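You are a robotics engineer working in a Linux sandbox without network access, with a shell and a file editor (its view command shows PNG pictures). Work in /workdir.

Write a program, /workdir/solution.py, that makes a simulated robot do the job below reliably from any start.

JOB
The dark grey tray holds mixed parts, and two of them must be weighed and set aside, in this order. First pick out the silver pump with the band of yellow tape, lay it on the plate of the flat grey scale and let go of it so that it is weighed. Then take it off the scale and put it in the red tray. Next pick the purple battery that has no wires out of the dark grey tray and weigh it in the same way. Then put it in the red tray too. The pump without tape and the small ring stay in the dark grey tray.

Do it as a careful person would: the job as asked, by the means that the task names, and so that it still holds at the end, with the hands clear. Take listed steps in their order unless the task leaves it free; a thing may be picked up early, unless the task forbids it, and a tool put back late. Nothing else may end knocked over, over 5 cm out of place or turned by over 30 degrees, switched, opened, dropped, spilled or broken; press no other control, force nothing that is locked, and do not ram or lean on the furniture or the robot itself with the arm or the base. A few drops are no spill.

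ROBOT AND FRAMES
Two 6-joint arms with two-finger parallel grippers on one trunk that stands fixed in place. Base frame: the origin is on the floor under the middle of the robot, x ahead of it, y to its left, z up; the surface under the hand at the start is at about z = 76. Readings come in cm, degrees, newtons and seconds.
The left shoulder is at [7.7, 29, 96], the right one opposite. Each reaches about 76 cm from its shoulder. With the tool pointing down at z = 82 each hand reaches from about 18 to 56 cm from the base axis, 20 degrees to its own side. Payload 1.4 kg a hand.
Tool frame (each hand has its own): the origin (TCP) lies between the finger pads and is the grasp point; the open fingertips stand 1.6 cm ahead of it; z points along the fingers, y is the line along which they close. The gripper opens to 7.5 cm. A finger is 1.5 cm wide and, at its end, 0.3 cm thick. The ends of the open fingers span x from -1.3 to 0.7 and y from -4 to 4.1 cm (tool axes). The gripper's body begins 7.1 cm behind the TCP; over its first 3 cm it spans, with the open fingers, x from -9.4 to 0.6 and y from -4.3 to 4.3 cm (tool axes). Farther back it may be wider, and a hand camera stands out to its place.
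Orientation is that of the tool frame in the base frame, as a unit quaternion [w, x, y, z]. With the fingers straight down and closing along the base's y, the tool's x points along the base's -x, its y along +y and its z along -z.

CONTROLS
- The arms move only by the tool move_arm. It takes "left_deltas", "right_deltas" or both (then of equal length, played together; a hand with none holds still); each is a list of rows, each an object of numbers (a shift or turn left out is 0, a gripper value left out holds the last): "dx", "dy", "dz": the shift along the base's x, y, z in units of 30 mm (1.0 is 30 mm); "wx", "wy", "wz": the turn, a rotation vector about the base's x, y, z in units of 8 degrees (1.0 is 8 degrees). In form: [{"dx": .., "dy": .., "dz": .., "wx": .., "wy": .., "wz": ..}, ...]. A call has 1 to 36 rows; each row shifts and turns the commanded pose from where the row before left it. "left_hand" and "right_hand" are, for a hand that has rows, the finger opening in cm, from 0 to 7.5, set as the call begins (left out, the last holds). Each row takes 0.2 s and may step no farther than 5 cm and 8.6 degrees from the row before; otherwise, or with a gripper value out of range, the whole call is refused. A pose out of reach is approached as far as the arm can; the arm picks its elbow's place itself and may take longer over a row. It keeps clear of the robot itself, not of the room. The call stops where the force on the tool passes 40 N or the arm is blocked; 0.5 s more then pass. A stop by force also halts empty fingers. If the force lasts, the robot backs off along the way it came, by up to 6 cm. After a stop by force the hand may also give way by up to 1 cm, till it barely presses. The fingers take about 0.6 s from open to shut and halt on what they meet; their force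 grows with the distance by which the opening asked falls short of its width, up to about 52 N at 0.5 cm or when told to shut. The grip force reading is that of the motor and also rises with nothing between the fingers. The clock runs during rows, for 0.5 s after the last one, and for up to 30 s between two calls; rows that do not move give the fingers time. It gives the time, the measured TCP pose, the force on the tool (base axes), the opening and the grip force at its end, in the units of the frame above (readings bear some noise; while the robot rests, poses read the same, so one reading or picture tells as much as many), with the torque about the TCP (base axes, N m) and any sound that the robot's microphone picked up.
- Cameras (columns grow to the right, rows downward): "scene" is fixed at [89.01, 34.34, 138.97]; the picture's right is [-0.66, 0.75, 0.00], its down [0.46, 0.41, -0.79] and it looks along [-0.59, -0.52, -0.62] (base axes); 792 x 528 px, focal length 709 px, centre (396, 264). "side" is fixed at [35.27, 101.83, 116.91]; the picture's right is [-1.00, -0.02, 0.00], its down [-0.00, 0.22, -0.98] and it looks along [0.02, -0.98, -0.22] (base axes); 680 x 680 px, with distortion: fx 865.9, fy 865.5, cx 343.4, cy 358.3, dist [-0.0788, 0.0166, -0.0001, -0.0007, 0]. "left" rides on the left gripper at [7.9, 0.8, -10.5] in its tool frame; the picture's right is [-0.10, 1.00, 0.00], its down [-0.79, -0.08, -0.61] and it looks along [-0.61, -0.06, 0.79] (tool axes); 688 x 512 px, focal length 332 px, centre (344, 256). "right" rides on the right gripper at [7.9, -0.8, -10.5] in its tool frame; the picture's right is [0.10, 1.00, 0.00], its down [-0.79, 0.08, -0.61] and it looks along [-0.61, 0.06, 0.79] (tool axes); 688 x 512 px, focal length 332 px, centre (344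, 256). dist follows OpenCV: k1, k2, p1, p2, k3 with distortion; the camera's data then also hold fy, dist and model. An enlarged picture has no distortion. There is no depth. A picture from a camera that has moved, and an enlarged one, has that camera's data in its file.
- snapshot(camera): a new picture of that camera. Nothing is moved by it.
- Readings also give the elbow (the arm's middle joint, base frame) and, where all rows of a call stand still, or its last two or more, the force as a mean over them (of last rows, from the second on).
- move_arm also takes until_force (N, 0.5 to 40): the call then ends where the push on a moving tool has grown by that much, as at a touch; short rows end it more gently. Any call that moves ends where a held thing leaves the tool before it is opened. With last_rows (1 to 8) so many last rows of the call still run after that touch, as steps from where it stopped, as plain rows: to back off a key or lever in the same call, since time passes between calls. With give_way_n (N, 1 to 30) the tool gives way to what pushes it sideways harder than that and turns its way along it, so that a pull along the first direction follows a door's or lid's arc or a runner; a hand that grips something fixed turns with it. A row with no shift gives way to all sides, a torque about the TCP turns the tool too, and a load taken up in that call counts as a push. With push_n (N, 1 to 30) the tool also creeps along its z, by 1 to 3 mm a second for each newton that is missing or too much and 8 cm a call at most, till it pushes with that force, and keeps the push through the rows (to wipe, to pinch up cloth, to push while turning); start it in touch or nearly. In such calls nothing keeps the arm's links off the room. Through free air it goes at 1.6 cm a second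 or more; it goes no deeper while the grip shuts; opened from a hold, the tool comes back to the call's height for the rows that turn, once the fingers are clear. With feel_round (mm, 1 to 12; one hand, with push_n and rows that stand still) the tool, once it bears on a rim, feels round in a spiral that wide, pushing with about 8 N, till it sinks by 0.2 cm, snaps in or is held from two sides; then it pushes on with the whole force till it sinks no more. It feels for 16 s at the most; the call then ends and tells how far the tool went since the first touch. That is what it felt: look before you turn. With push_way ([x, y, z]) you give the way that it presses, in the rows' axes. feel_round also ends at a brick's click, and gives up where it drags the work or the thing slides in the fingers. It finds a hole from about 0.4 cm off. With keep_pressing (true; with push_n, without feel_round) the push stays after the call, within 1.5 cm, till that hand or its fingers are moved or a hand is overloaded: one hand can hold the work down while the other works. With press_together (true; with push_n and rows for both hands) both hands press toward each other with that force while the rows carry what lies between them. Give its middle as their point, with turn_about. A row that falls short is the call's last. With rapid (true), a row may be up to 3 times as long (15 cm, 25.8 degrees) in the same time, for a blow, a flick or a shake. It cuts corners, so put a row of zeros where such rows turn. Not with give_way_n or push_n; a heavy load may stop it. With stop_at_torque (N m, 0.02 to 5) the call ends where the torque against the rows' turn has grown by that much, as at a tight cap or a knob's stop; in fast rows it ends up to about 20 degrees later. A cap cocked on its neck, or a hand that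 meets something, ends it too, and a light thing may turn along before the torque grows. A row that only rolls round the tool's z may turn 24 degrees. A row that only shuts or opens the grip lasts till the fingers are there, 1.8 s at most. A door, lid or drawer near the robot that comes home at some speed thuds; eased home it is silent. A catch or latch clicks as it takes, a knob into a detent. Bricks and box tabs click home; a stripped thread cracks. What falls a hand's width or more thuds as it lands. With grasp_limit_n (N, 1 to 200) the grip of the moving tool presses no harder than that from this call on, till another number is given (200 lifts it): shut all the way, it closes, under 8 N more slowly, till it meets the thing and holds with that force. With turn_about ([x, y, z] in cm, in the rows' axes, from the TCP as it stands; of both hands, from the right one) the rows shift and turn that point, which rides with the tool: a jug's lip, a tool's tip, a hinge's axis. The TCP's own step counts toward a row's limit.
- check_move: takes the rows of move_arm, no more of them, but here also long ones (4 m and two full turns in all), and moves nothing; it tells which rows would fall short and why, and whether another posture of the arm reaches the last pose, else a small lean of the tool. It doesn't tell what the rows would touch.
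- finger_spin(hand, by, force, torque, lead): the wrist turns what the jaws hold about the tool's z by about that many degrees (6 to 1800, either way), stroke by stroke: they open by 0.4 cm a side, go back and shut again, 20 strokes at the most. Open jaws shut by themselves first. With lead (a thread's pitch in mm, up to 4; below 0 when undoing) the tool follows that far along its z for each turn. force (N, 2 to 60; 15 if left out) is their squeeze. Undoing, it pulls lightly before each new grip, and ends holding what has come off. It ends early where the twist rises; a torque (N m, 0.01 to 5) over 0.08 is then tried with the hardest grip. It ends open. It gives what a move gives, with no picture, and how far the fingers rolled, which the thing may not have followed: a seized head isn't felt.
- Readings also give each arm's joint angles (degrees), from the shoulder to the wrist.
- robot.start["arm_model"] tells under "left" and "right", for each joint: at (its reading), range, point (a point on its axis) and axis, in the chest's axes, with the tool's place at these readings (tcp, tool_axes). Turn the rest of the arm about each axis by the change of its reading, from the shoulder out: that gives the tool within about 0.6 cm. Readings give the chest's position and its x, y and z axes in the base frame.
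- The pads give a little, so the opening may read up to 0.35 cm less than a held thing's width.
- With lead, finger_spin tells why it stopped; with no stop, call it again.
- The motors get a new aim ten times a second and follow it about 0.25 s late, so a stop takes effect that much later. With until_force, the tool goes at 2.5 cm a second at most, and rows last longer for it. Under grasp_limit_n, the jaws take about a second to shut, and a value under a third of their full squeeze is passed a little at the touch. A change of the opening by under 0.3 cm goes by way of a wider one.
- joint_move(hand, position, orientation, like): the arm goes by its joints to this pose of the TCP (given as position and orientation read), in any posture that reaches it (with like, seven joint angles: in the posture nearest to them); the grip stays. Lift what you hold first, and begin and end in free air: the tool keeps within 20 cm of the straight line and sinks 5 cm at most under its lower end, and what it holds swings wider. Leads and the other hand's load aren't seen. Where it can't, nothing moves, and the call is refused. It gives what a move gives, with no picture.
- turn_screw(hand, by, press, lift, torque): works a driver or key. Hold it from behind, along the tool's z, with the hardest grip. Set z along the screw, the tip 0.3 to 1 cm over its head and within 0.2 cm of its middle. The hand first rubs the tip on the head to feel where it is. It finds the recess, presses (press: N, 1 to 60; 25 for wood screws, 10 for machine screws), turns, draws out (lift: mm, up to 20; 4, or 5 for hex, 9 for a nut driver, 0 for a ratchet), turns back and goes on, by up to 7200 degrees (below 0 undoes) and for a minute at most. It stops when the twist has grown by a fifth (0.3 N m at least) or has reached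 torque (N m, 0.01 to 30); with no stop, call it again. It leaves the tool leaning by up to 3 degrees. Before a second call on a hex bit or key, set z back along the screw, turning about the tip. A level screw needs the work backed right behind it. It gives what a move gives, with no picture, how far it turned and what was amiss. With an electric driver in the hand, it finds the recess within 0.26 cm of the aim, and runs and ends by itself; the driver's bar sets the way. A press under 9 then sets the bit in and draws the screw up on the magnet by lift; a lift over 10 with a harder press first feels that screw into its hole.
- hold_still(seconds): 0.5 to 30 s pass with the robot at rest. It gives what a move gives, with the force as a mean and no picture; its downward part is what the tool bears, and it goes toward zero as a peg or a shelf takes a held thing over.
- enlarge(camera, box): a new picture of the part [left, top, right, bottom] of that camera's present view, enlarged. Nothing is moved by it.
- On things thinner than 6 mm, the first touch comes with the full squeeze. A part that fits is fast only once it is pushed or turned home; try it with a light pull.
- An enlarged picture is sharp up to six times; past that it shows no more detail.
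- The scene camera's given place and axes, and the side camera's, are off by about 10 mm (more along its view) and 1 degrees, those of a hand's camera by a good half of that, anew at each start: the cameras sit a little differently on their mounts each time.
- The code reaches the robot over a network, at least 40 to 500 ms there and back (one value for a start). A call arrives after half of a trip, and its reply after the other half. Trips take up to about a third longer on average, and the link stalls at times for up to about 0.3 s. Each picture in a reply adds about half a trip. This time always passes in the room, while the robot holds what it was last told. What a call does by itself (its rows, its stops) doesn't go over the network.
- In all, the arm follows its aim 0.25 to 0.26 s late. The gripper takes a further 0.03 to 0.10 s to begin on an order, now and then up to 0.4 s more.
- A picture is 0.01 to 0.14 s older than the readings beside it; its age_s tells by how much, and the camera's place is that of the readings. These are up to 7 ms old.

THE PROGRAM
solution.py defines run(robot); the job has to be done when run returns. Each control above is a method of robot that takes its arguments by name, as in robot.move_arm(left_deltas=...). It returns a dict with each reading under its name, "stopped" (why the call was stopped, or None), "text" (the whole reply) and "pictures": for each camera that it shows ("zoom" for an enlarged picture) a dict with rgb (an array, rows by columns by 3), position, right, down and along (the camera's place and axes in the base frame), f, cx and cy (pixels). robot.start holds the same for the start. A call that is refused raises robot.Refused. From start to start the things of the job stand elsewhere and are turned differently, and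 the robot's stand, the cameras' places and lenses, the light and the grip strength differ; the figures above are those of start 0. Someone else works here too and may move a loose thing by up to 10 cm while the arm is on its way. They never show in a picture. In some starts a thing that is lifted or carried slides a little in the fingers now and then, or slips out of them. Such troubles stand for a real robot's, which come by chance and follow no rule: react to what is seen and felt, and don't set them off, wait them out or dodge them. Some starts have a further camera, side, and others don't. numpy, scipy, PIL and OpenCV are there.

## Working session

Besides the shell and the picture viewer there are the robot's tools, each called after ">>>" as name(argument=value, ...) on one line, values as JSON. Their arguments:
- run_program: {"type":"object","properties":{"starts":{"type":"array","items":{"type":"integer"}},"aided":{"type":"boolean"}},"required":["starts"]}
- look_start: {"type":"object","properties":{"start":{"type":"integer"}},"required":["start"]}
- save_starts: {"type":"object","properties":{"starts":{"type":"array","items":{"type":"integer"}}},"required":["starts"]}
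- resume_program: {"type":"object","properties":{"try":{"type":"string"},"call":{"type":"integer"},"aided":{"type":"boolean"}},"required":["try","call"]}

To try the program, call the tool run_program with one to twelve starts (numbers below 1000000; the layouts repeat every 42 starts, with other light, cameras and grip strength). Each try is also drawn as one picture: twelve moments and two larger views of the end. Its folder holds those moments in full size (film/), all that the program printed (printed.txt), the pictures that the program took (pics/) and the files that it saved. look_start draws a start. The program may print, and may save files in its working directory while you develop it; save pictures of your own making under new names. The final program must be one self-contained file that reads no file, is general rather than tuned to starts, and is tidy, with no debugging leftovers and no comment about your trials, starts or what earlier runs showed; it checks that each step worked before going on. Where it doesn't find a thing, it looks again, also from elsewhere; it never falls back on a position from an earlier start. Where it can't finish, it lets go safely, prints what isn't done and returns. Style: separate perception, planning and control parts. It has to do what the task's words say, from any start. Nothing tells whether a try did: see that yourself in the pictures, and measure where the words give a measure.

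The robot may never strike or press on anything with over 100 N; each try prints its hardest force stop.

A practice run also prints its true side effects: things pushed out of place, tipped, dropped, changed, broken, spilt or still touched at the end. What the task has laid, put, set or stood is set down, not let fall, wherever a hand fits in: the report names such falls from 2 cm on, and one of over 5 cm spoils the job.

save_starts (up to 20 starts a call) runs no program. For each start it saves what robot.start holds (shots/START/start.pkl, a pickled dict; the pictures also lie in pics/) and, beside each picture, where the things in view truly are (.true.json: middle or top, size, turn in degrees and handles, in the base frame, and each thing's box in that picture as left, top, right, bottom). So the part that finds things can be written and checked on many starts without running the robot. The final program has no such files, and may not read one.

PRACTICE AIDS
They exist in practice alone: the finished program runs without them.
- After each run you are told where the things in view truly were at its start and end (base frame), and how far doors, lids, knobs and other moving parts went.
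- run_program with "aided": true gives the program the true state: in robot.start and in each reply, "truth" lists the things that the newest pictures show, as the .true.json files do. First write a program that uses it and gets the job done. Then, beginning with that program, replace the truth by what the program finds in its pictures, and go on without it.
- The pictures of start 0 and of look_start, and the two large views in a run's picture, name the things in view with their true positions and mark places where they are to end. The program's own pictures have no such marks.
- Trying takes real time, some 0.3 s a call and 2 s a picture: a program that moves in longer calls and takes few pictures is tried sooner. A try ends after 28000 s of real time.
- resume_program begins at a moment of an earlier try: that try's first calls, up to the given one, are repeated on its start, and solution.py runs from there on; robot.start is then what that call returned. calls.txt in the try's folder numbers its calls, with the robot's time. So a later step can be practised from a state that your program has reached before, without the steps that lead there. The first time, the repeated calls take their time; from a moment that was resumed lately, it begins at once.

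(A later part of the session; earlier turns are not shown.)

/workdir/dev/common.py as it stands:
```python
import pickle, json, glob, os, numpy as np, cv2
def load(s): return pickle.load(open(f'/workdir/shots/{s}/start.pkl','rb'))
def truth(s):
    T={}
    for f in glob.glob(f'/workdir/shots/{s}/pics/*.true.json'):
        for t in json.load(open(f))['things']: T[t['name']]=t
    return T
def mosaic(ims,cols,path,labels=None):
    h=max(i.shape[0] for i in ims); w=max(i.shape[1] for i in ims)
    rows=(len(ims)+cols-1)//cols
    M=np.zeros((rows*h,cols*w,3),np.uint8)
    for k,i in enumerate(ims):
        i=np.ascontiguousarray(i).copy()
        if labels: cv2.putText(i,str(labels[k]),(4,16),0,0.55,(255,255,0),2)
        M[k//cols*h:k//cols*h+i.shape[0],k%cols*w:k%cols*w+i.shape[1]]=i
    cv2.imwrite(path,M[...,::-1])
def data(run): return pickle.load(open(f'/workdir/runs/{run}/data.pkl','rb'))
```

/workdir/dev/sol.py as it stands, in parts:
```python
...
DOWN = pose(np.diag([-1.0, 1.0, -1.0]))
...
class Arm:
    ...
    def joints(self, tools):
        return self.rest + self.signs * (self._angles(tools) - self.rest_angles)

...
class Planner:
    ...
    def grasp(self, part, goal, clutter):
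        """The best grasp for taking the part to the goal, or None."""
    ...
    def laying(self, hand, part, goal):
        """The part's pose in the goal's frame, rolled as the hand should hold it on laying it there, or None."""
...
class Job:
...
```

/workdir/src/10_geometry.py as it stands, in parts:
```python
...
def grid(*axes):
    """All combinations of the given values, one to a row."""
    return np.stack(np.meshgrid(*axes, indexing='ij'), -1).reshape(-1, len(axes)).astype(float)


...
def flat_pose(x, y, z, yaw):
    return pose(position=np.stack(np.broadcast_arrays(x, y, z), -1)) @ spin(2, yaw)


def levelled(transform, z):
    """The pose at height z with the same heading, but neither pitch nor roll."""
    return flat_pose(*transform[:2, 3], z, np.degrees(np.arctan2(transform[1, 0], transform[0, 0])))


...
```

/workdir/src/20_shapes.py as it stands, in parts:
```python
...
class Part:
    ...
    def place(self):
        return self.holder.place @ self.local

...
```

```bash
cd /workdir/dev; cat > t5.py <<'EOF'
from common import *; from sol import *; import sol,time,sys,types
np.set_printoptions(precision=0,suppress=True,linewidth=220)
def ori(T):
    R = T[:3, :3] @ DOWN[:3, :3]; y, r, p = Rotation.from_matrix(R).as_euler('ZXY', degrees=True); return '[%.1f %.1f y%.0f r%.0f p%.0f]' % (*T[:2, 3], y, r, -p)
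for s in range(int(sys.argv[1]),int(sys.argv[2])):
    S=load(s); T=truth(s); J=Job(types.SimpleNamespace(start=S)); sc=J.scene
    for n,f in (('pump tray',sc.source),('bench scale',sc.scale),('reject tray',sc.target)): f.place=flat_pose(*T[n]['centre'][:2],76,T[n]['yaw']+90)
    print(s,*[f.place[:2,3] for f in sc.fixtures],T['reject tray']['yaw']+90)
    for n,p in zip(('yellow-taped pump','bare battery cell'),sc.parts):
        p.holder=sc.source; p.local=inv(sc.source.place)@flat_pose(*T[n]['centre'],T[n]['yaw'])@flat_pose(-1.29 if p.nozzle else 0,0,0,0)
    cl=np.vstack([grid(np.arange(-4.9,1.2,.1),[1.4,3.8]),grid(np.arange(1.2,4.1,.1),[2.1,3.1]),[5.6,4.1]+1.35*np.c_[np.cos(np.arange(60)),np.sin(np.arange(60))]])
    for p in sc.parts:
        out='   '
        for goal in (sc.scale,sc.target):
            t0=time.time(); g=J.planner.grasp(p,goal,cl if p.holder is sc.source else cl[:0])
            if g is None: out+=' NONE'; break
            h=g.hand; h.hold=g.hold; h.read=p.place@g.approach; sp=J.planner.laying(h,p,goal); W=goal.place@sp@g.hold
            out+='%s %s o%.1f e%.0f -> %s (%.1f %.1f) e%.0f %.0fs | '%(h.name[0],ori(g.approach),g.opening,h.arm.joints(h.read)[2],ori(W),*sp[:2,3],h.arm.joints(W)[2],time.time()-t0)
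            p.holder,p.local=goal,levelled(sp,goal.floor+p.radius)
        print(out,flush=True)
EOF
export OMP_NUM_THREADS=1; (python3 t5.py 0 8 > /tmp/a.txt 2>&1 & python3 t5.py 8 16 > /tmp/b.txt 2>&1; wait); cat /tmp/a.txt /tmp/b.txt
```

```text
0 [45. 12.] [53. -5.] [ 53. -26.] 248.0
   r [-0.9 0.2 y0 r-5 p30] o3.7 e48 -> [53.0 -6.8 y45 r0 p30] (0.6 -1.2) e80 1s | r [-0.2 0.0 y-0 r0 p20] o3.9 e58 -> [51.8 -26.5 y68 r0 p20] (1.2 -1.2) e82 0s | 
   l [-0.5 -0.3 y-0 r10 p25] o2.4 e93 -> [51.0 -3.3 y-90 r8 p25] (-1.8 1.2) e56 1s | r [0.4 -0.1 y180 r-5 p20] o2.9 e64 -> [54.6 -29.2 y68 r0 p20] (2.4 2.4) e70 0s | 
1 [45.  7.] [ 53. -10.] [ 50. -41.] 140.0
   r [-0.3 0.2 y0 r-5 p25] o3.7 e63 -> [53.4 -11.4 y45 r-0 p25] (0.6 -1.2) e77 1s | r [-0.1 0.0 y-0 r0 p15] o3.9 e58 -> [48.5 -41.0 y-40 r0 p15] (1.2 1.2) e90 0s | 
   r [0.5 -0.5 y180 r-15 p20] o2.6 e57 -> [53.3 -11.5 y45 r0 p20] (0.6 -1.2) e69 1s | r [0.3 -0.0 y180 r0 p15] o2.9 e58 -> [53.5 -40.4 y-40 r0 p15] (-2.4 -2.4) e71 0s | 
2 [40. 17.] [48.  0.] [ 28. -16.] 91.0
   l [-0.2 0.2 y-0 r-5 p15] o3.7 e117 -> [48.5 2.5 y-30 r0 p15] (0.6 2.4) e61 1s | l [-0.1 0.0 y-0 r0 p15] o3.9 e61 -> [26.9 -15.2 y-89 r0 p15] (1.2 1.2) e66 0s | 
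   l [-0.3 -0.4 y-0 r10 p15] o2.6 e109 -> [48.4 1.4 y-45 r0 p15] (0.6 1.2) e58 1s | l [-0.3 0.0 y-0 r0 p15] o2.9 e58 -> [30.5 -13.8 y-89 r0 p15] (2.4 -2.4) e63 0s | 
3 [50. 12.] [58. -5.] [ 50. -29.] 244.0
   r [-0.4 0.0 y-0 r5 p30] o3.7 e48 -> [58.3 -8.7 y15 r0 p30] (0.6 -3.6) e64 1s | r [-0.2 0.0 y-0 r0 p25] o3.9 e51 -> [49.9 -31.2 y64 r0 p25] (1.2 1.2) e92 0s | 
   l [-0.2 -0.5 y-0 r15 p30] o2.6 e85 -> [57.1 -3.5 y15 r-16 p30] (-0.6 1.2) e49 1s | r [-1.0 -0.1 y-0 r5 p25] o2.9 e52 -> [48.0 -27.1 y64 r0 p25] (-2.4 -2.4) e100 0s | 
4 [45.  7.] [ 53. -10.] [ 56. -30.] 231.0
   r [-0.3 0.2 y0 r-5 p25] o3.7 e63 -> [53.4 -11.4 y45 r-0 p25] (0.6 -1.2) e77 1s | r [-0.2 0.0 y-0 r0 p20] o3.9 e68 -> [56.0 -31.6 y51 r0 p20] (1.2 1.2) e68 0s | 
   r [0.5 -0.5 y180 r-15 p20] o2.6 e57 -> [53.3 -11.5 y45 r0 p20] (0.6 -1.2) e69 1s | r [0.3 -0.0 y180 r0 p15] o2.9 e58 -> [53.1 -29.4 y51 r-0 p15] (1.2 -2.4) e76 0s | 
5 [50. 12.] [58. -5.] [ 57. -29.] 151.0
   r [-0.4 0.0 y-0 r5 p30] o3.7 e49 -> [58.3 -8.7 y15 r0 p30] (0.6 -3.6) e64 1s | r [-0.2 0.0 y-0 r0 p25] o3.9 e51 -> [55.0 -29.4 y-29 r0 p25] (1.2 1.2) e85 0s | 
   l [-0.2 -0.5 y-0 r15 p30] o2.6 e86 -> [57.1 -3.5 y15 r-16 p30] (-0.6 1.2) e49 1s | r [-1.0 -0.1 y-0 r5 p25] o2.9 e52 -> [57.1 -26.4 y-29 r0 p25] (-0.0 -2.4) e75 0s | 
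6 [45. 17.] [53.  0.] [ 58. -18.] 23.0
   l [-0.3 0.1 y0 r-10 p25] o3.9 e118 -> [53.2 -1.2 y15 r-8 p25] (0.6 -1.2) e54 1s | r [-0.2 0.0 y-0 r0 p25] o3.9 e57 -> [55.9 -18.0 y23 r0 p25] (-1.2 1.2) e78 0s | 
   l [-0.4 -0.4 y-0 r10 p20] o2.6 e96 -> [51.2 1.6 y-105 r8 p20] (-1.8 1.2) e60 1s | r [0.5 -0.0 y180 r0 p25] o2.9 e54 -> [56.0 -21.8 y23 r0 p25] (-2.4 -2.4) e81 0s | 
7 [27. 37.] [44. 30.] [42.  2.] -88.0
   l [0.5 0.2 y-0 r-5 p-0] o3.5 e138 -> [45.8 30.5 y90 r0 p-0] (0.6 -1.2) e96 2s | l [-0.0 0.0 y-0 r0 p5] o3.9 e97 -> [40.4 3.4 y-88 r0 p5] (-1.2 -1.2) e79 1s | 
   l [-0.1 -0.4 y0 r10 p5] o2.6 e142 -> [44.9 30.9 y-45 r0 p5] (0.6 0.0) e95 1s | l [-0.2 0.0 y-0 r0 p10] o2.9 e100 -> [43.9 4.9 y-88 r0 p10] (-2.4 2.4) e77 0s | 
8 [50.  7.] [ 58. -10.] [ 58. -38.] 5.0
   r [-0.4 0.2 y0 r-5 p30] o3.7 e52 -> [58.4 -11.4 y45 r0 p30] (0.6 -1.2) e65 1s | r [-0.2 0.0 y-0 r0 p25] o3.9 e53 -> [56.7 -37.1 y5 r0 p25] (-1.2 1.2) e79 0s | 
   r [0.7 -0.5 y180 r-15 p30] o2.6 e48 -> [58.1 -11.7 y45 r0 p30] (0.6 -1.2) e66 1s | r [0.5 -0.0 y180 r0 p25] o2.9 e54 -> [59.1 -40.5 y5 r0 p25] (1.2 -2.4) e65 0s | 
9 [45. 17.] [53.  0.] [ 49. -21.] 231.0
   l [-0.3 0.1 y0 r-10 p25] o3.9 e118 -> [53.2 -1.2 y15 r-8 p25] (0.6 -1.2) e53 1s | r [-0.2 0.0 y-0 r0 p25] o3.9 e57 -> [48.7 -23.2 y51 r0 p25] (1.2 1.2) e102 0s | 
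   l [-0.4 -0.4 y-0 r10 p20] o2.6 e95 -> [51.2 1.6 y-105 r8 p20] (-1.8 1.2) e60 1s | r [0.5 -0.0 y180 r0 p25] o2.9 e54 -> [46.5 -20.1 y51 r0 p25] (-0.0 -2.4) e107 0s | 
10 [45.  7.] [ 53. -10.] [ 38. -35.] -31.0
   r [-0.3 0.2 y0 r-5 p25] o3.7 e63 -> [53.4 -11.4 y45 r-0 p25] (0.6 -1.2) e77 1s | r [-0.1 0.0 y-0 r0 p15] o3.9 e58 -> [37.2 -33.6 y-31 r-0 p15] (-1.2 1.2) e127 0s | 
   r [0.5 -0.5 y180 r-15 p20] o2.6 e57 -> [53.3 -11.5 y45 r0 p20] (0.6 -1.2) e69 1s | r [0.3 -0.0 y180 r0 p15] o2.9 e58 -> [37.3 -37.8 y-31 r0 p15] (1.2 -2.4) e125 0s | 
11 [50. 12.] [58. -5.] [ 39. -28.] -65.0
   r [-0.4 0.0 y-0 r5 p30] o3.7 e49 -> [58.3 -7.6 y30 r0 p30] (0.6 -2.4) e61 1s | r [-0.7 0.0 y-0 r0 p25] o3.9 e51 -> [38.9 -25.3 y-65 r0 p25] (-1.2 1.2) e122 0s | 
   l [-0.2 -0.5 y-0 r15 p30] o2.6 e85 -> [57.1 -3.5 y15 r-16 p30] (-0.6 1.2) e49 1s | r [-1.0 -0.1 y-0 r5 p25] o2.9 e52 -> [35.0 -25.5 y-65 r0 p25] (-2.4 -2.4) e131 0s | 
12 [27. 37.] [44. 30.] [45.  4.] 4.0
   l [0.5 0.2 y-0 r-5 p-0] o3.5 e138 -> [45.8 30.5 y90 r0 p-0] (0.6 -1.2) e96 1s | l [-0.1 0.0 y-0 r0 p10] o3.9 e97 -> [43.9 4.7 y4 r0 p10] (-1.2 1.2) e76 1s | 
   l [-0.1 -0.4 y0 r10 p5] o2.6 e142 -> [44.9 30.9 y-45 r0 p5] (0.6 0.0) e95 1s | l [-0.2 0.0 y-0 r0 p10] o2.9 e100 -> [42.9 1.0 y4 r0 p10] (-2.4 -2.4) e70 0s | 
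13 [50. 12.] [58. -5.] [ 50. -27.] 76.0
   r [-0.4 0.0 y-0 r5 p30] o3.7 e49 -> [58.3 -7.6 y30 r0 p30] (0.6 -2.4) e61 1s | r [-0.7 0.0 y-0 r0 p25] o3.9 e51 -> [48.2 -28.6 y76 r0 p25] (-1.2 1.2) e95 0s | 
   l [-0.2 -0.5 y-0 r15 p30] o2.6 e85 -> [57.1 -3.5 y15 r-16 p30] (-0.6 1.2) e49 1s | r [-1.0 -0.1 y-0 r5 p25] o2.9 e52 -> [52.2 -27.4 y76 r0 p25] (1.2 -2.4) e81 0s | 
14 [40.  7.] [ 48. -10.] [ 41. -29.] 76.0
   r [-0.2 0.2 y-0 r-5 p20] o3.7 e71 -> [48.4 -11.4 y45 r0 p20] (0.6 -1.2) e88 1s | r [-0.1 0.0 y-0 r0 p10] o3.9 e71 -> [39.4 -29.9 y76 r0 p10] (-1.2 1.2) e117 0s | 
   r [0.3 -0.4 y180 r-10 p15] o2.4 e60 -> [48.5 -10.3 y75 r0 p15] (0.6 0.0) e75 1s | r [0.3 -0.0 y180 r0 p15] o2.9 e75 -> [42.6 -32.1 y76 r0 p15] (-2.4 -2.4) e109 0s | 
15 [45. 12.] [53. -5.] [ 44. -24.] 47.0
   r [-0.9 0.2 y0 r-5 p30] o3.7 e48 -> [53.0 -6.8 y45 r0 p30] (0.6 -1.2) e80 1s | r [-0.2 0.0 y-0 r0 p20] o3.9 e58 -> [42.2 -24.7 y47 r0 p20] (-1.2 1.2) e117 0s | 
   l [-0.5 -0.3 y-0 r10 p25] o2.4 e93 -> [51.0 -3.3 y-90 r8 p25] (-1.8 1.2) e56 1s | r [0.4 -0.1 y180 r-5 p20] o2.9 e64 -> [44.7 -27.3 y47 r0 p20] (-1.2 -2.4) e110 0s | 
```

>>> run_program(starts=[0,2], aided=true)

```text
start 0: the program ran to its end; ended at 233 s after 138 calls; force stops 0; side effects: none; picture: runs/006_start0/film.png
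truly, at the start (base frame, cm): yellow-taped pump middle [45.0, 9.5, 77.5], turned -4.0 degrees; bench scale pan top [54.8, -5.0, 77.8], turned -90.0 degrees; reject tray middle [53.4, -25.7, 78.0], turned 158.0 degrees; bare battery cell middle [50.4, 11.9, 77.0], turned -89.0 degrees; bare pump middle [44.4, 14.6, 77.5], turned 0.0 degrees; bench scale tare button middle [44.4, -10.5, 77.9], slid to -0.0 (shut 0.0, open 0.2); pump tray middle [45.0, 12.0, 78.0], turned -90.0 degrees; spare bottle collar middle [50.6, 16.1, 77.1], turned -90.0 degrees; bench scale middle [53.0, -5.0, 76.9], turned -90.0 degrees; charger power switch middle [57.6, 25.0, 80.5], turned to 0.0 degrees (shut 0.0, open 90.0); charger contact slide middle [64.0, 33.6, 81.4], slid to 1.6 (shut 0.0, open 1.6)
truly, at the end (base frame, cm): yellow-taped pump middle [53.0, -24.6, 77.5], turned 64.0 degrees; bench scale pan top [54.8, -5.0, 77.8], turned -90.0 degrees; reject tray middle [53.4, -25.7, 78.0], turned 158.0 degrees; bare battery cell middle [54.3, -28.4, 77.0], turned 68.0 degrees; tester vent valve middle [57.6, 46.3, 80.9], turned to 0.0 degrees (shut 0.0, open 90.0); tester run button middle [57.6, 51.7, 80.2], slid to -0.0 (shut 0.0, open 0.3); bare pump middle [44.2, 14.6, 77.5], turned 0.0 degrees; charger power switch middle [57.6, 25.0, 80.5], turned to 0.0 degrees (shut 0.0, open 90.0); bench scale tare button middle [44.4, -10.5, 77.9], slid to -0.0 (shut 0.0, open 0.2); pump tray middle [45.0, 12.0, 78.0], turned -90.0 degrees; spare bottle collar middle [50.6, 16.1, 77.1], turned -90.0 degrees; charger contact slide middle [64.0, 33.6, 81.4], slid to 1.6 (shut 0.0, open 1.6)
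truly, parts that move: bench scale tare button slides from 0 (shut) to 2 (open) mm: -0 at the start, -0 to -0 on the way, -0 at the end; charger power switch turns from 0 (shut) to 90 (open) degrees: 0 at the start, 0 to 0 on the way, 0 at the end; charger contact slide slides from 0 (shut) to 16 (open) mm: 16 at the start, 16 to 16 on the way, 16 at the end; tester vent valve turns from 0 (shut) to 90 (open) degrees: 0 at the start, 0 to 0 on the way, 0 at the end; tester run button slides from 0 (shut) to 3 (open) mm: -0 at the start, -0 to -0 on the way, -0 at the end; red stop button slides from 0 (shut) to 3 (open) mm: -0 at the start, -0 to -0 on the way, -0 at the end; green start button slides from 0 (shut) to 3 (open) mm: -0 at the start, -0 to -0 on the way, -0 at the end; counter zero button slides from 0 (shut) to 3 (open) mm: -0 at the start, -0 to -0 on the way, -0 at the end

start 2: the program ran to its end; ended at 265 s after 151 calls; force stops 0; side effects: none; picture: runs/006_start2/film.png
truly, at the start (base frame, cm): yellow-taped pump middle [40.0, 14.5, 77.5], turned -4.0 degrees; bench scale pan top [49.8, 0.0, 77.8], turned -90.0 degrees; reject tray middle [28.1, -16.5, 78.0], turned 1.0 degrees; bare battery cell middle [45.4, 16.9, 77.0], turned -89.0 degrees; bare pump middle [39.4, 19.6, 77.5], turned 0.0 degrees; pump tray middle [40.0, 17.0, 78.0], turned -90.0 degrees; bench scale tare button middle [39.4, -5.5, 77.9], slid to -0.0 (shut 0.0, open 0.2); spare bottle collar middle [45.6, 21.1, 77.1], turned -90.0 degrees; bench scale middle [48.0, 0.0, 76.9], turned -90.0 degrees; charger power switch middle [52.6, 30.0, 80.5], turned to 0.0 degrees (shut 0.0, open 90.0); charger contact slide middle [59.0, 38.6,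 81.4], slid to 1.6 (shut 0.0, open 1.6); black cell lead middle [64.2, 10.6, 76.3]; red cell lead middle [65.6, 14.2, 76.4]; laid-out set's battery cell middle [64.9, 6.5, 76.7], turned 90.0 degrees; laid-out set's intake weight middle [64.9, -10.7, 76.7], turned 90.0 degrees
truly, at the end (base frame, cm): yellow-taped pump middle [27.2, -17.0, 77.5], turned -89.0 degrees; bench scale pan top [49.8, 0.0, 77.8], turned -90.0 degrees; reject tray middle [28.1, -16.5, 78.0], turned 1.0 degrees; bare battery cell middle [48.6, 0.8, 78.5], turned -45.0 degrees; bare pump middle [39.2, 19.6, 77.5], turned 0.0 degrees; charger power switch middle [52.6, 30.0, 80.5], turned to 0.0 degrees (shut 0.0, open 90.0); pump tray middle [40.0, 17.0, 78.0], turned -90.0 degrees; spare bottle collar middle [45.6, 21.1, 77.1], turned -90.0 degrees; bench scale tare button middle [39.4, -5.5, 77.9], slid to -0.0 (shut 0.0, open 0.2); lowest housing shell middle [58.8, -58.9, 76.9], turned -130.0 degrees
truly, parts that move: bench scale tare button slides from 0 (shut) to 2 (open) mm: -0 at the start, -0 to -0 on the way, -0 at the end; charger power switch turns from 0 (shut) to 90 (open) degrees: 0 at the start, 0 to 0 on the way, 0 at the end; charger contact slide slides from 0 (shut) to 16 (open) mm: 16 at the start, 16 to 16 on the way, 16 at the end; tester vent valve turns from 0 (shut) to 90 (open) degrees: 0 at the start, 0 to 0 on the way, 0 at the end; tester run button slides from 0 (shut) to 3 (open) mm: -0 at the start, -0 to -0 on the way, -0 at the end; tester clamp slide slides from 0 (shut) to 20 (open) mm: 20 at the start, 20 to 20 on the way, 20 at the end
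Trying anew with the bare battery: it is not where it was
Trying anew with the bare battery: it is not where it was
Trying anew with the bare battery: it is not where it was
Trying anew with the bare battery: it is not where it was
Trying anew with the bare battery: it is not where it was
Trying anew with the bare battery: it is not where it was
Trying anew with the bare battery: it is not where it was
Trying anew with the bare battery: it is not where it was
Stopping: the bare battery could not be handled
Not done: laying the bare battery on the red tray.
```

```bash
cd /workdir/runs; cut -c1-210 006_start0/log.txt | head -150
```

```text
   0.0 > park
   3.1 #1 l 10 [26.95 41.04 97.85 yaw0.1 roll0.0 pitch-0.6] lag [-0.05  0.04 -0.15  0.    0.57  0.11] w7.51 g0 F [3. 1. 2.]
   3.1 calibrate True ['97/0/100'] [0.05 0.06 0.28 0.08 0.06 0.08]
   3.1 > park
   7.0 #3 r 10 [27.20 -40.92 97.96 yaw-0.2 roll-0.2 pitch-0.6] lag [ 0.2   0.08 -0.04 -0.23  0.57 -0.23] w7.51 g0 F [ 4. -1.  1.]
   7.0 calibrate True ['92/0/100'] [ 0.2   0.42  0.39  0.47  0.11 -0.36]
   7.0 > find red tray
   7.0 > look_at (47, -24) 33
  10.4 #5 r 7 [40.40 -25.49 97.25 yaw8.5 roll0.1 pitch9.7] lag [-0.3   0.    0.06  0.04  0.34  0.2 ] w7.51 g0 F [ 0. -1. -0.]
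  10.4   detect pic6 dark grey tray False 55/65/79 60/55/90 1.2s
  10.4   detect pic6 scale True 98/97/87 76/76/72 (52.85 -5.53 76.00 y-0.2 p0.0) TRUE (53.00 -5.00 76.00 y0.0 p0.0) err [-0.3  -0.14 -0.    0.76 -2.65  1.66] 0.7s
  10.4   detect pic6 red tray True 93/97/98 48/67/100 (53.19 -25.97 76.00 y68.0 p0.0) TRUE (53.40 -25.70 76.00 y-112.0 p0.0) err [-0.31 -0.14  0.05  0.9  -2.62  1.6 ] 0.9s
  10.4 > look_at [ 53.19 -25.97  76.  ] 24.0 0
  15.3 #7 r 4 [49.49 -26.55 89.47 yaw5.4 roll0.0 pitch14.7] lag [-0.65  0.    0.32  0.05  0.29  0.55] w7.51 g0 F [-5.  0. -0.]
  15.3   detect pic7 red tray True 95/99/100 98/99/100 (53.16 -25.93 76.00 y68.2 p0.0) TRUE (53.40 -25.70 76.00 y-112.0 p0.0) err [-0.35 -0.12  0.26  0.98 -2.2   1.97] 1.2s
  15.3 > find scale
  15.3 > look_at [52.85 -5.53 76.  ] 30.0 0
  18.9 #9 r 6 [46.00 -9.76 92.77 yaw27.7 roll0.0 pitch19.3] lag [-0.03 -0.13 -0.68 -0.26  0.64  0.14] w7.51 g0 F [ 5.  3. -0.]
  18.9   detect pic8 scale True 96/99/91 71/88/57 (52.78 -5.36 76.00 y-0.1 p0.0) TRUE (53.00 -5.00 76.00 y0.0 p0.0) err [-0.34 -0.01  0.19  1.   -1.85  2.12] 1.3s
  18.9 > find dark grey tray
  18.9 > look_at (47, -24) 33
  22.6 #11 r 6 [39.42 -25.73 96.31 yaw8.5 roll0.0 pitch15.4] lag [ 0.43  0.02 -0.24  0.05 -0.37  0.16] w7.51 g0 F [2. 1. 0.]
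  22.6   detect pic9 dark grey tray False 61/55/99 68/54/100 1.3s
  22.6 > look_at (47, 6) 33
  26.7 #13 r 8 [39.89 -1.00 95.98 yaw41.4 roll-0.1 pitch20.3] lag [-0.08 -0.07  0.21  0.11 -0.26  0.08] w7.51 g0 F [-4. -4. -2.]
  26.7   detect pic10 dark grey tray False 40/92/99 61/53/96 1.4s
  26.7 > look_at (34, 32) 33
  26.7 > park
  32.3 #15 r 15 [27.42 -40.86 97.88 yaw-0.3 roll0.2 pitch0.0] lag [ 0.42  0.14 -0.12  0.19 -0.02 -0.29] w7.51 g0 F [3. 0. 1.]
  33.8 #16 l 3 [29.08 31.87 97.39 yaw4.0 roll-0.2 pitch4.4] lag [-0.04 -0.13 -0.09 -0.2   0.64 -0.08] w7.51 g0 F [3. 0. 1.]
  33.8   detect pic11 dark grey tray True 76/54/78 96/59/74 (45.05 11.44 76.00 y177.9 p0.0) TRUE (45.00 12.00 76.00 y0.0 p0.0) err [ 0.45 -0.18  0.53  1.69  1.76 -1.03] 1.4s
  33.8 > look_at [45.05 11.44 76.  ] 24.0 0
  38.1 #18 l 9 [44.05 12.11 89.40 yaw-25.4 roll-0.1 pitch5.1] lag [ 0.    0.15  0.1  -0.12 -0.11  0.06] w7.51 g0 F [-6.  3. -1.]
  38.1   detect pic12 dark grey tray True 99/93/93 59/92/54 (45.52 11.61 76.00 y176.4 p0.0) TRUE (45.00 12.00 76.00 y0.0 p0.0) err [ 0.51 -0.1  -0.02  2.17  0.55 -3.08] 1.3s
  38.1 > deliver taped pump scale
  38.1 > locate taped pump
  38.1 > find dark grey tray 0
  38.1 > look_at [45.52 11.61 76.  ] 24.0 0
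  40.9 #20 l 1 [44.57 12.14 89.54 yaw-25.3 roll0.2 pitch5.4] lag [ 0.05  0.02  0.23  0.03 -0.41 -0.35] w7.51 g0 F [-6.  2. -1.]
  40.9   detect pic13 dark grey tray True 97/90/91 58/48/50 (45.57 11.79 76.00 y176.7 p0.0) TRUE (45.00 12.00 76.00 y0.0 p0.0) err [ 0.51 -0.09 -0.01  2.16  0.51 -3.01] 1.2s
  40.9   detect_part pic13 taped pump 79/97/100 36/91/100 87/97/100 62/57/100 39/48/100 70/57/100 ('dark grey tray', '(1.47 2.34 1.50 y176.6 p0.0)', 'TRUE (1.29 2.41 1.50 y176.0 p0.0)') 0.9s
  40.9 > pick taped pump scale
  40.9   clutter 1141
  40.9 PLAN grasp taped pump -> scale ('left', '[-0.29 0.15 0.62 yaw0.0 roll-5.0 pitch25.0]', 'open 3.70', array([ 27.9 ,  34.3 , 109.14,  11.47,  94.54,  21.31])) 0.8s
  45.8 #22 l 4 [43.74 10.44 84.81 yaw-6.8 roll-4.9 pitch24.1] lag [-0.02  0.09 -0.51  0.15  0.92 -0.24] w3.70 g0 F [ 5. -2. -0.]
  45.8   track pic14 dark grey tray True 95/90/81 (45.57 11.73 76.00 y176.6 p0.0) TRUE (45.00 12.00 76.00 y0.0 p0.0) err [ 0.53  0.18 -0.31  1.7   0.82 -2.51] 0.5s
  45.8   track_part pic14 True 76/100/100 (1.49 2.34 1.50 y176.6 p-0.0) TRUE (1.29 2.41 1.50 y176.0 p0.0)
  45.8 > nudge [43.72 10.08 82.82 yaw-6.8 roll-5.0 pitch25.0]
  48.1 #24 l 2 [43.98 9.88 83.91 yaw-6.8 roll-5.5 pitch26.3] lag [ 0.24 -0.1   0.57 -0.33 -0.34 -0.12] w3.70 g0 F [1. 1. 2.]
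  48.1   track pic15 dark grey tray True 96/89/82 (45.58 11.74 76.00 y176.6 p0.0) TRUE (45.00 12.00 76.00 y0.0 p0.0) err [ 0.52  0.17 -0.25  1.6   0.75 -2.51] 0.6s
  48.1   track_part pic15 True 76/100/100 (1.48 2.34 1.50 y176.5 p-0.0) TRUE (1.29 2.41 1.50 y176.0 p0.0)
  48.1 > nudge [43.75 10.19 83.97 yaw-6.9 roll-5.0 pitch25.0]
  50.4 #26 l 1 [43.79 10.12 83.85 yaw-6.7 roll-5.2 pitch25.7] lag [ 0.28 -0.17  0.45 -0.69 -0.98  0.06] w3.70 g0 F [-1.  1.  2.]
  50.4   track pic16 dark grey tray True 97/89/81 (45.61 11.81 76.00 y176.7 p0.0) TRUE (45.00 12.00 76.00 y0.0 p0.0) err [ 0.49  0.12 -0.25  1.55  0.72 -2.6 ] 0.4s
  50.4   track_part pic16 True 75/99/100 (1.49 2.35 1.50 y176.2 p-0.1) TRUE (1.29 2.41 1.50 y176.0 p0.0)
  50.4 > nudge [43.75 9.98 80.92 yaw-7.1 roll-5.0 pitch24.9]
  52.8 #28 l 3 [43.72 10.11 80.95 yaw-7.0 roll-4.7 pitch24.5] lag [ 0.26 -0.03  0.48 -0.4  -0.55  0.16] w3.70 g0 F [-2.  1.  2.]
  52.8   track pic17 dark grey tray True 92/77/77 (45.61 11.81 76.00 y176.7 p0.0) TRUE (45.00 12.00 76.00 y0.0 p0.0) err [ 0.5   0.12 -0.22  1.69  0.76 -2.6 ] 0.4s
  52.8   track_part pic17 True 85/95/100 (1.53 2.38 1.50 y176.0 p-0.2) TRUE (1.29 2.41 1.50 y176.0 p0.0)
  52.8 > touch_down [43.68 9.71 78.12 yaw-7.3 roll-5.0 pitch24.8] 2
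  52.8 > nudge [43.68 9.69 77.87 yaw-7.3 roll-5.0 pitch24.8]
  55.5 #30 l 4 [43.87 9.73 78.12 yaw-7.4 roll-4.8 pitch24.7] lag [ 0.45  0.01  0.73 -0.19 -0.45  0.07] w3.70 g0 F [1. 0. 5.]
  56.5 #31 l 1 [43.86 9.70 78.09 yaw-7.4 roll-4.8 pitch24.7] lag [ 0.44  0.01  1.05 -0.19 -0.45  0.07] w3.70 g0 F [ 1. -0.  7.]
  59.0 #32 l 5 [43.97 10.03 78.03 yaw-7.2 roll-3.7 pitch25.1] lag [ 0.55  0.34  0.99  0.91 -0.93  0.34] w2.35 g30 F [-3.  1.  6.]
  61.0 #33 l 6 [42.99 10.43 82.72 yaw-7.1 roll-3.9 pitch22.8] lag [-0.48  0.32 -0.98  0.89  1.4   0.19] w2.35 g30 F [-0.  1. -3.]
  61.0   held_part pic18 69/88/49 (-0.53 -0.00 -0.15 y0.2 p-4.9)
  61.0 > lay taped pump scale
  61.0 PLAN laying scale ('(0.60 2.40 3.00 y0.0 p0.0)', '[53.54 -2.96 79.80 yaw-0.2 roll0.0 pitch29.9]', array([ 37.41,  66.19,  45.59,  43.58, 107.56,  33.32])) 0.3s
  64.3 #35 l 8 [53.55 -2.99 84.20 yaw-0.5 roll-0.2 pitch29.7] lag [ 0.01 -0.03  0.2  -0.2   0.2  -0.25] w2.35 g31 F [-7.  7. -1.]
  64.3   held_part pic19 78/86/49 (-0.05 -0.00 0.00 y0.2 p-0.6)
  64.3   track pic20 scale True 100/99/54 (53.14 -5.26 76.00 y-2.6 p0.0) TRUE (53.00 -5.00 76.00 y0.0 p0.0) err [ 0.39  0.09 -0.37  1.75  0.67 -1.93] 0.3s
  64.3 > nudge [54.06 -2.90 81.80 yaw-2.9 roll0.0 pitch30.5]
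  67.0 #38 l 3 [53.96 -3.02 81.86 yaw-2.6 roll0.1 pitch30.6] lag [-0.09 -0.15  0.26 -0.01  0.03  0.09] w2.35 g30 F [-2.  1.  1.]
  67.0   track pic21 scale True 100/98/52 (53.20 -5.18 76.00 y-2.5 p0.0) TRUE (53.00 -5.00 76.00 y0.0 p0.0) err [ 0.31 -0.03 -0.4   1.63  0.68 -2.03] 0.3s
  67.0   held_part pic22 76/85/49 (0.05 -0.01 -0.00 y0.1 p0.3)
  67.0 > touch_down [54.07 -2.80 79.80 yaw-2.9 roll0.0 pitch30.2] 3
  67.0 > nudge [54.07 -2.80 79.55 yaw-2.9 roll0.0 pitch30.2]
  69.8 #41 l 3 [54.27 -2.84 79.81 yaw-2.8 roll-0.1 pitch30.4] lag [ 0.11 -0.18  0.52 -0.11 -0.12  0.17] w2.35 g31 F [ 6. -6.  1.]
  70.9 #42 l 1 [54.32 -2.86 79.77 yaw-2.9 roll-0.2 pitch30.5] lag [ 0.16 -0.2   0.83 -0.22 -0.23  0.14] w2.35 g30 F [ 3. -3.  2.]
  73.4 #43 l 5 [54.27 -2.92 79.84 yaw-2.9 roll-0.2 pitch30.5] lag [ 0.11 -0.26  0.9  -0.22 -0.23  0.14] w3.15 g0 F [ 0. -1. -0.]
  75.6 #44 l 7 [53.99 -2.61 85.38 yaw-2.9 roll0.5 pitch29.4] lag [-0.18  0.02 -1.12  0.52  0.82  0.09] w3.15 g0 F [-0.  0. -2.]
  78.8 > locate taped pump
  78.8 > find scale 0
  78.8 > look_at [53.2  -5.18 76.  ] 30.0 0
  80.8 #46 l 6 [46.98 -0.22 92.62 yaw-36.5 roll0.2 pitch19.6] lag [ 0.12 -0.08 -0.6   0.41  0.21  0.22] w7.54 g0 F [ 8. -6.  2.]
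  80.8   detect pic23 scale True 99/98/91 58/71/56 (53.08 -5.48 76.00 y-2.1 p0.0) TRUE (53.00 -5.00 76.00 y0.0 p0.0) err [ 0.25 -0.16 -0.38  2.43  0.58 -1.73] 0.7s
  80.8   detect_part pic23 taped pump 75/90/100 39/89/100 79/91/100 53/58/89 28/69/100 45/56/93 ('scale', '(0.45 0.97 3.48 y-2.6 p-4.6)', 'TRUE (1.11 0.80 3.00 y0.0 p0.0)') 0.7s
  80.8 > deliver taped pump red tray
  80.8 > locate taped pump
  80.8 > find scale 0
  80.8 > look_at [53.08 -5.48 76.  ] 30.0 0
  83.6 #48 l 1 [46.71 -0.42 92.57 yaw-37.0 roll0.4 pitch19.1] lag [-0.05 -0.01 -0.65  0.85  0.45  0.03] w7.54 g0 F [ 6. -5.  3.]
  83.6   detect pic24 scale True 99/98/91 63/72/96 (53.08 -5.50 76.00 y-2.2 p0.0) TRUE (53.00 -5.00 76.00 y0.0 p0.0) err [ 0.25 -0.17 -0.41  2.52  0.6  -1.71] 0.7s
  83.6   detect_part pic24 taped pump 81/93/100 45/95/100 83/95/100 46/64/69 32/68/100 48/68/70 ('scale', '(1.03 0.72 3.00 y-0.4 p0.0)', 'TRUE (1.11 0.80 3.00 y0.0 p0.0)') 0.7s
  83.6 > pick taped pump red tray
  83.6   clutter 0
  83.6 PLAN grasp taped pump -> red tray ('right', '[-0.23 0.00 0.50 yaw-0.0 roll0.0 pitch25.0]', 'open 3.90', array([ 29.46,  58.26,  60.56,  39.6 , 102.94,  29.52])) 0.2s
  83.6 > park
  89.6 #50 l 16 [27.31 41.20 97.96 yaw0.1 roll0.6 pitch-0.0] lag [ 0.31  0.2  -0.04  0.57  0.04  0.12] w7.54 g0 F [ 0. -1. -0.]
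  93.9 #51 r 17 [53.81 -5.11 85.86 yaw-2.2 roll-0.0 pitch24.7] lag [-0.1  -0.3   0.45  0.02  0.31  0.33] w3.90 g0 F [-3. -1. -1.]
  93.9   track pic25 scale True 100/99/58 (53.07 -5.47 76.00 y-2.0 p0.0) TRUE (53.00 -5.00 76.00 y0.0 p0.0) err [-0.23 -0.29  0.24  1.12 -1.23  0.01] 0.4s
  93.9   track_part pic25 True 80/99/100 (0.98 0.83 3.00 y0.1 p-0.1) TRUE (1.11 0.80 3.00 y0.0 p0.0)
  93.9 > nudge [53.84 -4.67 82.91 yaw-2.0 roll-0.0 pitch24.9]
  96.4 #53 r 4 [54.14 -4.38 83.16 yaw-2.7 roll0.6 pitch25.9] lag [ 0.2  -0.02  0.71  0.6  -0.67 -0.39] w3.90 g0 F [-7. -4.  1.]
  96.4   track pic26 scale True 100/99/58 (53.04 -5.47 76.00 y-2.0 p0.0) TRUE (53.00 -5.00 76.00 y0.0 p0.0) err [-0.17 -0.29  0.26  1.12 -1.33 -0.05] 0.4s
  96.4   track_part pic26 True 79/98/100 (0.95 0.81 3.00 y-0.0 p-0.2) TRUE (1.11 0.80 3.00 y0.0 p0.0)
  96.4 > nudge [53.78 -4.68 83.18 yaw-2.0 roll-0.0 pitch24.8]
  98.3 #55 r 1 [53.72 -4.70 82.86 yaw-2.0 roll-0.4 pitch24.6] lag [ 0.14 -0.03  0.39  0.21 -0.44 -0.46] w3.90 g0 F [ 3.  1. -0.]
  98.3   track pic27 scale True 100/99/59 (53.04 -5.49 76.00 y-2.0 p0.0) TRUE (53.00 -5.00 76.00 y0.0 p0.0) err [-0.18 -0.27  0.23  1.18 -1.29 -0.04] 0.3s
  98.3   track_part pic27 True 79/97/100 (0.96 0.81 3.00 y-0.4 p-0.2) TRUE (1.11 0.80 3.00 y0.0 p0.0)
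  98.3 > nudge [53.80 -4.70 82.31 yaw-2.3 roll-0.0 pitch24.8]
 100.2 #57 r 1 [53.89 -4.76 82.69 yaw-2.2 roll-0.1 pitch24.7] lag [ 0.23 -0.1   0.77  0.12 -0.35 -0.32] w3.90 g0 F [-8. -5.  0.]
 100.2   track pic28 scale True 100/99/58 (53.07 -5.54 76.00 y-2.1 p0.0) TRUE (53.00 -5.00 76.00 y0.0 p0.0) err [-0.2  -0.24  0.25  1.19 -1.3   0.03] 0.4s
 100.2   track_part pic28 True 87/97/100 (0.97 0.80 3.00 y-0.2 p-0.3) TRUE (1.11 0.80 3.00 y0.0 p0.0)
 100.2 > touch_down [53.84 -4.77 79.51 yaw-2.3 roll-0.0 pitch24.7] 2
 100.2 > nudge [53.84 -4.77 79.26 yaw-2.3 roll-0.0 pitch24.7]
 102.9 #59 r 4 [53.82 -4.53 79.53 yaw-1.9 roll0.2 pitch25.2] lag [ 0.22  0.14  1.05  0.36 -0.79  0.03] w3.90 g0 F [ 0. -0.  2.]
 104.0 #60 r 1 [53.83 -4.54 79.48 yaw-2.1 roll0.3 pitch25.2] lag [ 0.23  0.13  1.35  0.38 -0.79 -0.08] w3.90 g0 F [-1.  0.  3.]
 106.7 #61 r 5 [53.94 -4.56 79.45 yaw-2.1 roll0.2 pitch25.4] lag [ 0.34  0.11  1.32  0.27 -1.02 -0.1 ] w2.34 g31 F [-5. -3.  2.]
 109.0 #62 r 5 [53.29 -4.95 82.38 yaw-2.0 roll-1.2 pitch23.0] lag [-0.31 -0.26 -1.32 -0.99  1.45 -0.05] w2.29 g31 F [ 3.  2. -1.]
 109.0   held_part pic29 87/91/68 (-0.66 -0.00 -1.09 y-0.0 p0.4)
 109.0 > lay taped pump red tray
 109.0 PLAN laying red tray ('(-1.20 1.20 1.50 y0.0 p-0.0)', '[51.76 -26.20 79.09 yaw68.2 roll0.0 pitch24.6]', array([  1.41,  45.37,  84.78,  39.62,  67.5 , -64.76])) 0.0s
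 113.9 #64 r 16 [51.62 -26.14 84.06 yaw68.2 roll0.9 pitch23.9] lag [-0.14  0.06 -0.73 -0.34  1.12 -0.02] w2.29 g31 F [10.  0. -1.]
 113.9   held_part pic30 85/97/70 (-0.07 -0.02 -0.10 y-0.1 p-4.1)
 113.9   track pic31 red tray True 96/87/74 (53.13 -25.97 76.00 y67.3 p0.0) TRUE (53.40 -25.70 76.00 y-112.0 p0.0) err [-0.18 -0.22  0.29  0.41 -3.13  0.82] 0.5s
 113.9 > nudge [51.69 -26.25 83.83 yaw67.4 roll-0.0 pitch28.7]
 116.7 #67 r 2 [51.51 -26.31 83.78 yaw67.7 roll0.1 pitch28.5] lag [-0.33 -0.   -0.78 -0.57  1.22  0.14] w2.29 g31 F [ 6. -0. -1.]
 116.7   track pic32 red tray True 96/86/79 (53.14 -25.94 76.00 y67.3 p0.0) TRUE (53.40 -25.70 76.00 y-112.0 p0.0) err [-0.19 -0.25  0.31  0.37 -3.16  0.83] 0.6s
 116.7 > nudge [51.70 -26.22 81.23 yaw67.4 roll-0.0 pitch28.7]
 119.0 #69 r 3 [52.18 -26.29 82.50 yaw67.4 roll-1.5 pitch29.2] lag [ 0.16 -0.06  0.5  -0.72 -0.38  0.22] w2.29 g31 F [0. 1. 0.]
 119.0   track pic33 red tray True 95/86/80 (53.12 -25.92 76.00 y67.3 p0.0) TRUE (53.40 -25.70 76.00 y-112.0 p0.0) err [-0.17 -0.27  0.4   0.34 -3.28  0.81] 0.6s
 119.0   held_part pic34 82/96/70 (-0.01 -0.00 -0.00 y-0.1 p0.0)
 119.0 > touch_down [51.68 -26.20 79.23 yaw67.5 roll-0.0 pitch28.7] 3
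 119.0 > nudge [51.68 -26.20 78.98 yaw67.5 roll-0.0 pitch28.7]
 122.2 #72 r 4 [51.73 -26.21 79.54 yaw67.2 roll-0.3 pitch29.0] lag [ 0.21 -0.08  1.06 -0.54 -0.75 -0.05] w2.29 g31 F [-2. -0.  3.]
 123.3 #73 r 1 [51.77 -26.17 79.35 yaw67.2 roll-0.4 pitch29.4] lag [ 0.25 -0.04  1.22 -0.25 -0.99 -0.03] w2.29 g31 F [-2.  0.  4.]
 124.4 #74 r 1 [51.79 -26.11 79.28 yaw67.2 roll-0.3 pitch29.5] lag [ 0.27  0.02  1.5  -0.07 -1.   -0.12] w2.29 g31 F [0. 0. 5.]
 126.5 #75 r 5 [51.88 -26.08 78.63 yaw67.2 roll-0.4 pitch29.4] lag [ 0.36  0.05  0.85 -0.19 -1.08 -0.04] w3.09 g0 F [-0.  1.  1.]
 128.9 #76 r 8 [51.00 -26.13 85.73 yaw67.2 roll1.5 pitch28.6] lag [-0.46 -0.03 -0.77 -0.15  1.04 -0.03] w3.09 g0 F [-2. -0. -2.]
 128.9 > locate taped pump
 128.9 > find red tray 0
 128.9 > look_at [ 53.12 -25.92  76.  ] 24.0 0
 131.8 #77 r 10 [49.70 -26.71 88.25 yaw4.9 roll0.0 pitch13.9] lag [-0.37 -0.21 -0.89 -0.04  1.14  0.  ] w7.46 g0 F [-4. -0. -3.]
 131.8   detect pic35 red tray True 96/100/93 (53.44 -25.87 76.00 y68.4 p0.0) TRUE (53.40 -25.70 76.00 y-112.0 p0.0) err [-0.03 -0.26  0.2   0.83 -2.11  1.89] 0.4s
 131.8   detect_part pic35 taped pump 79/98/100 39/99/100 88/93/100 ('red tray', '(-0.60 0.54 1.50 y-4.4 p-0.0)', 'TRUE (-0.44 0.63 1.50 y-3.0 p0.0)') 0.4s
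 131.8 > deliver bare battery scale
 131.8 > locate bare battery
 131.8 > find dark grey tray 0
 131.8 > look_at [45.61 11.81 76.  ] 24.0 0
```

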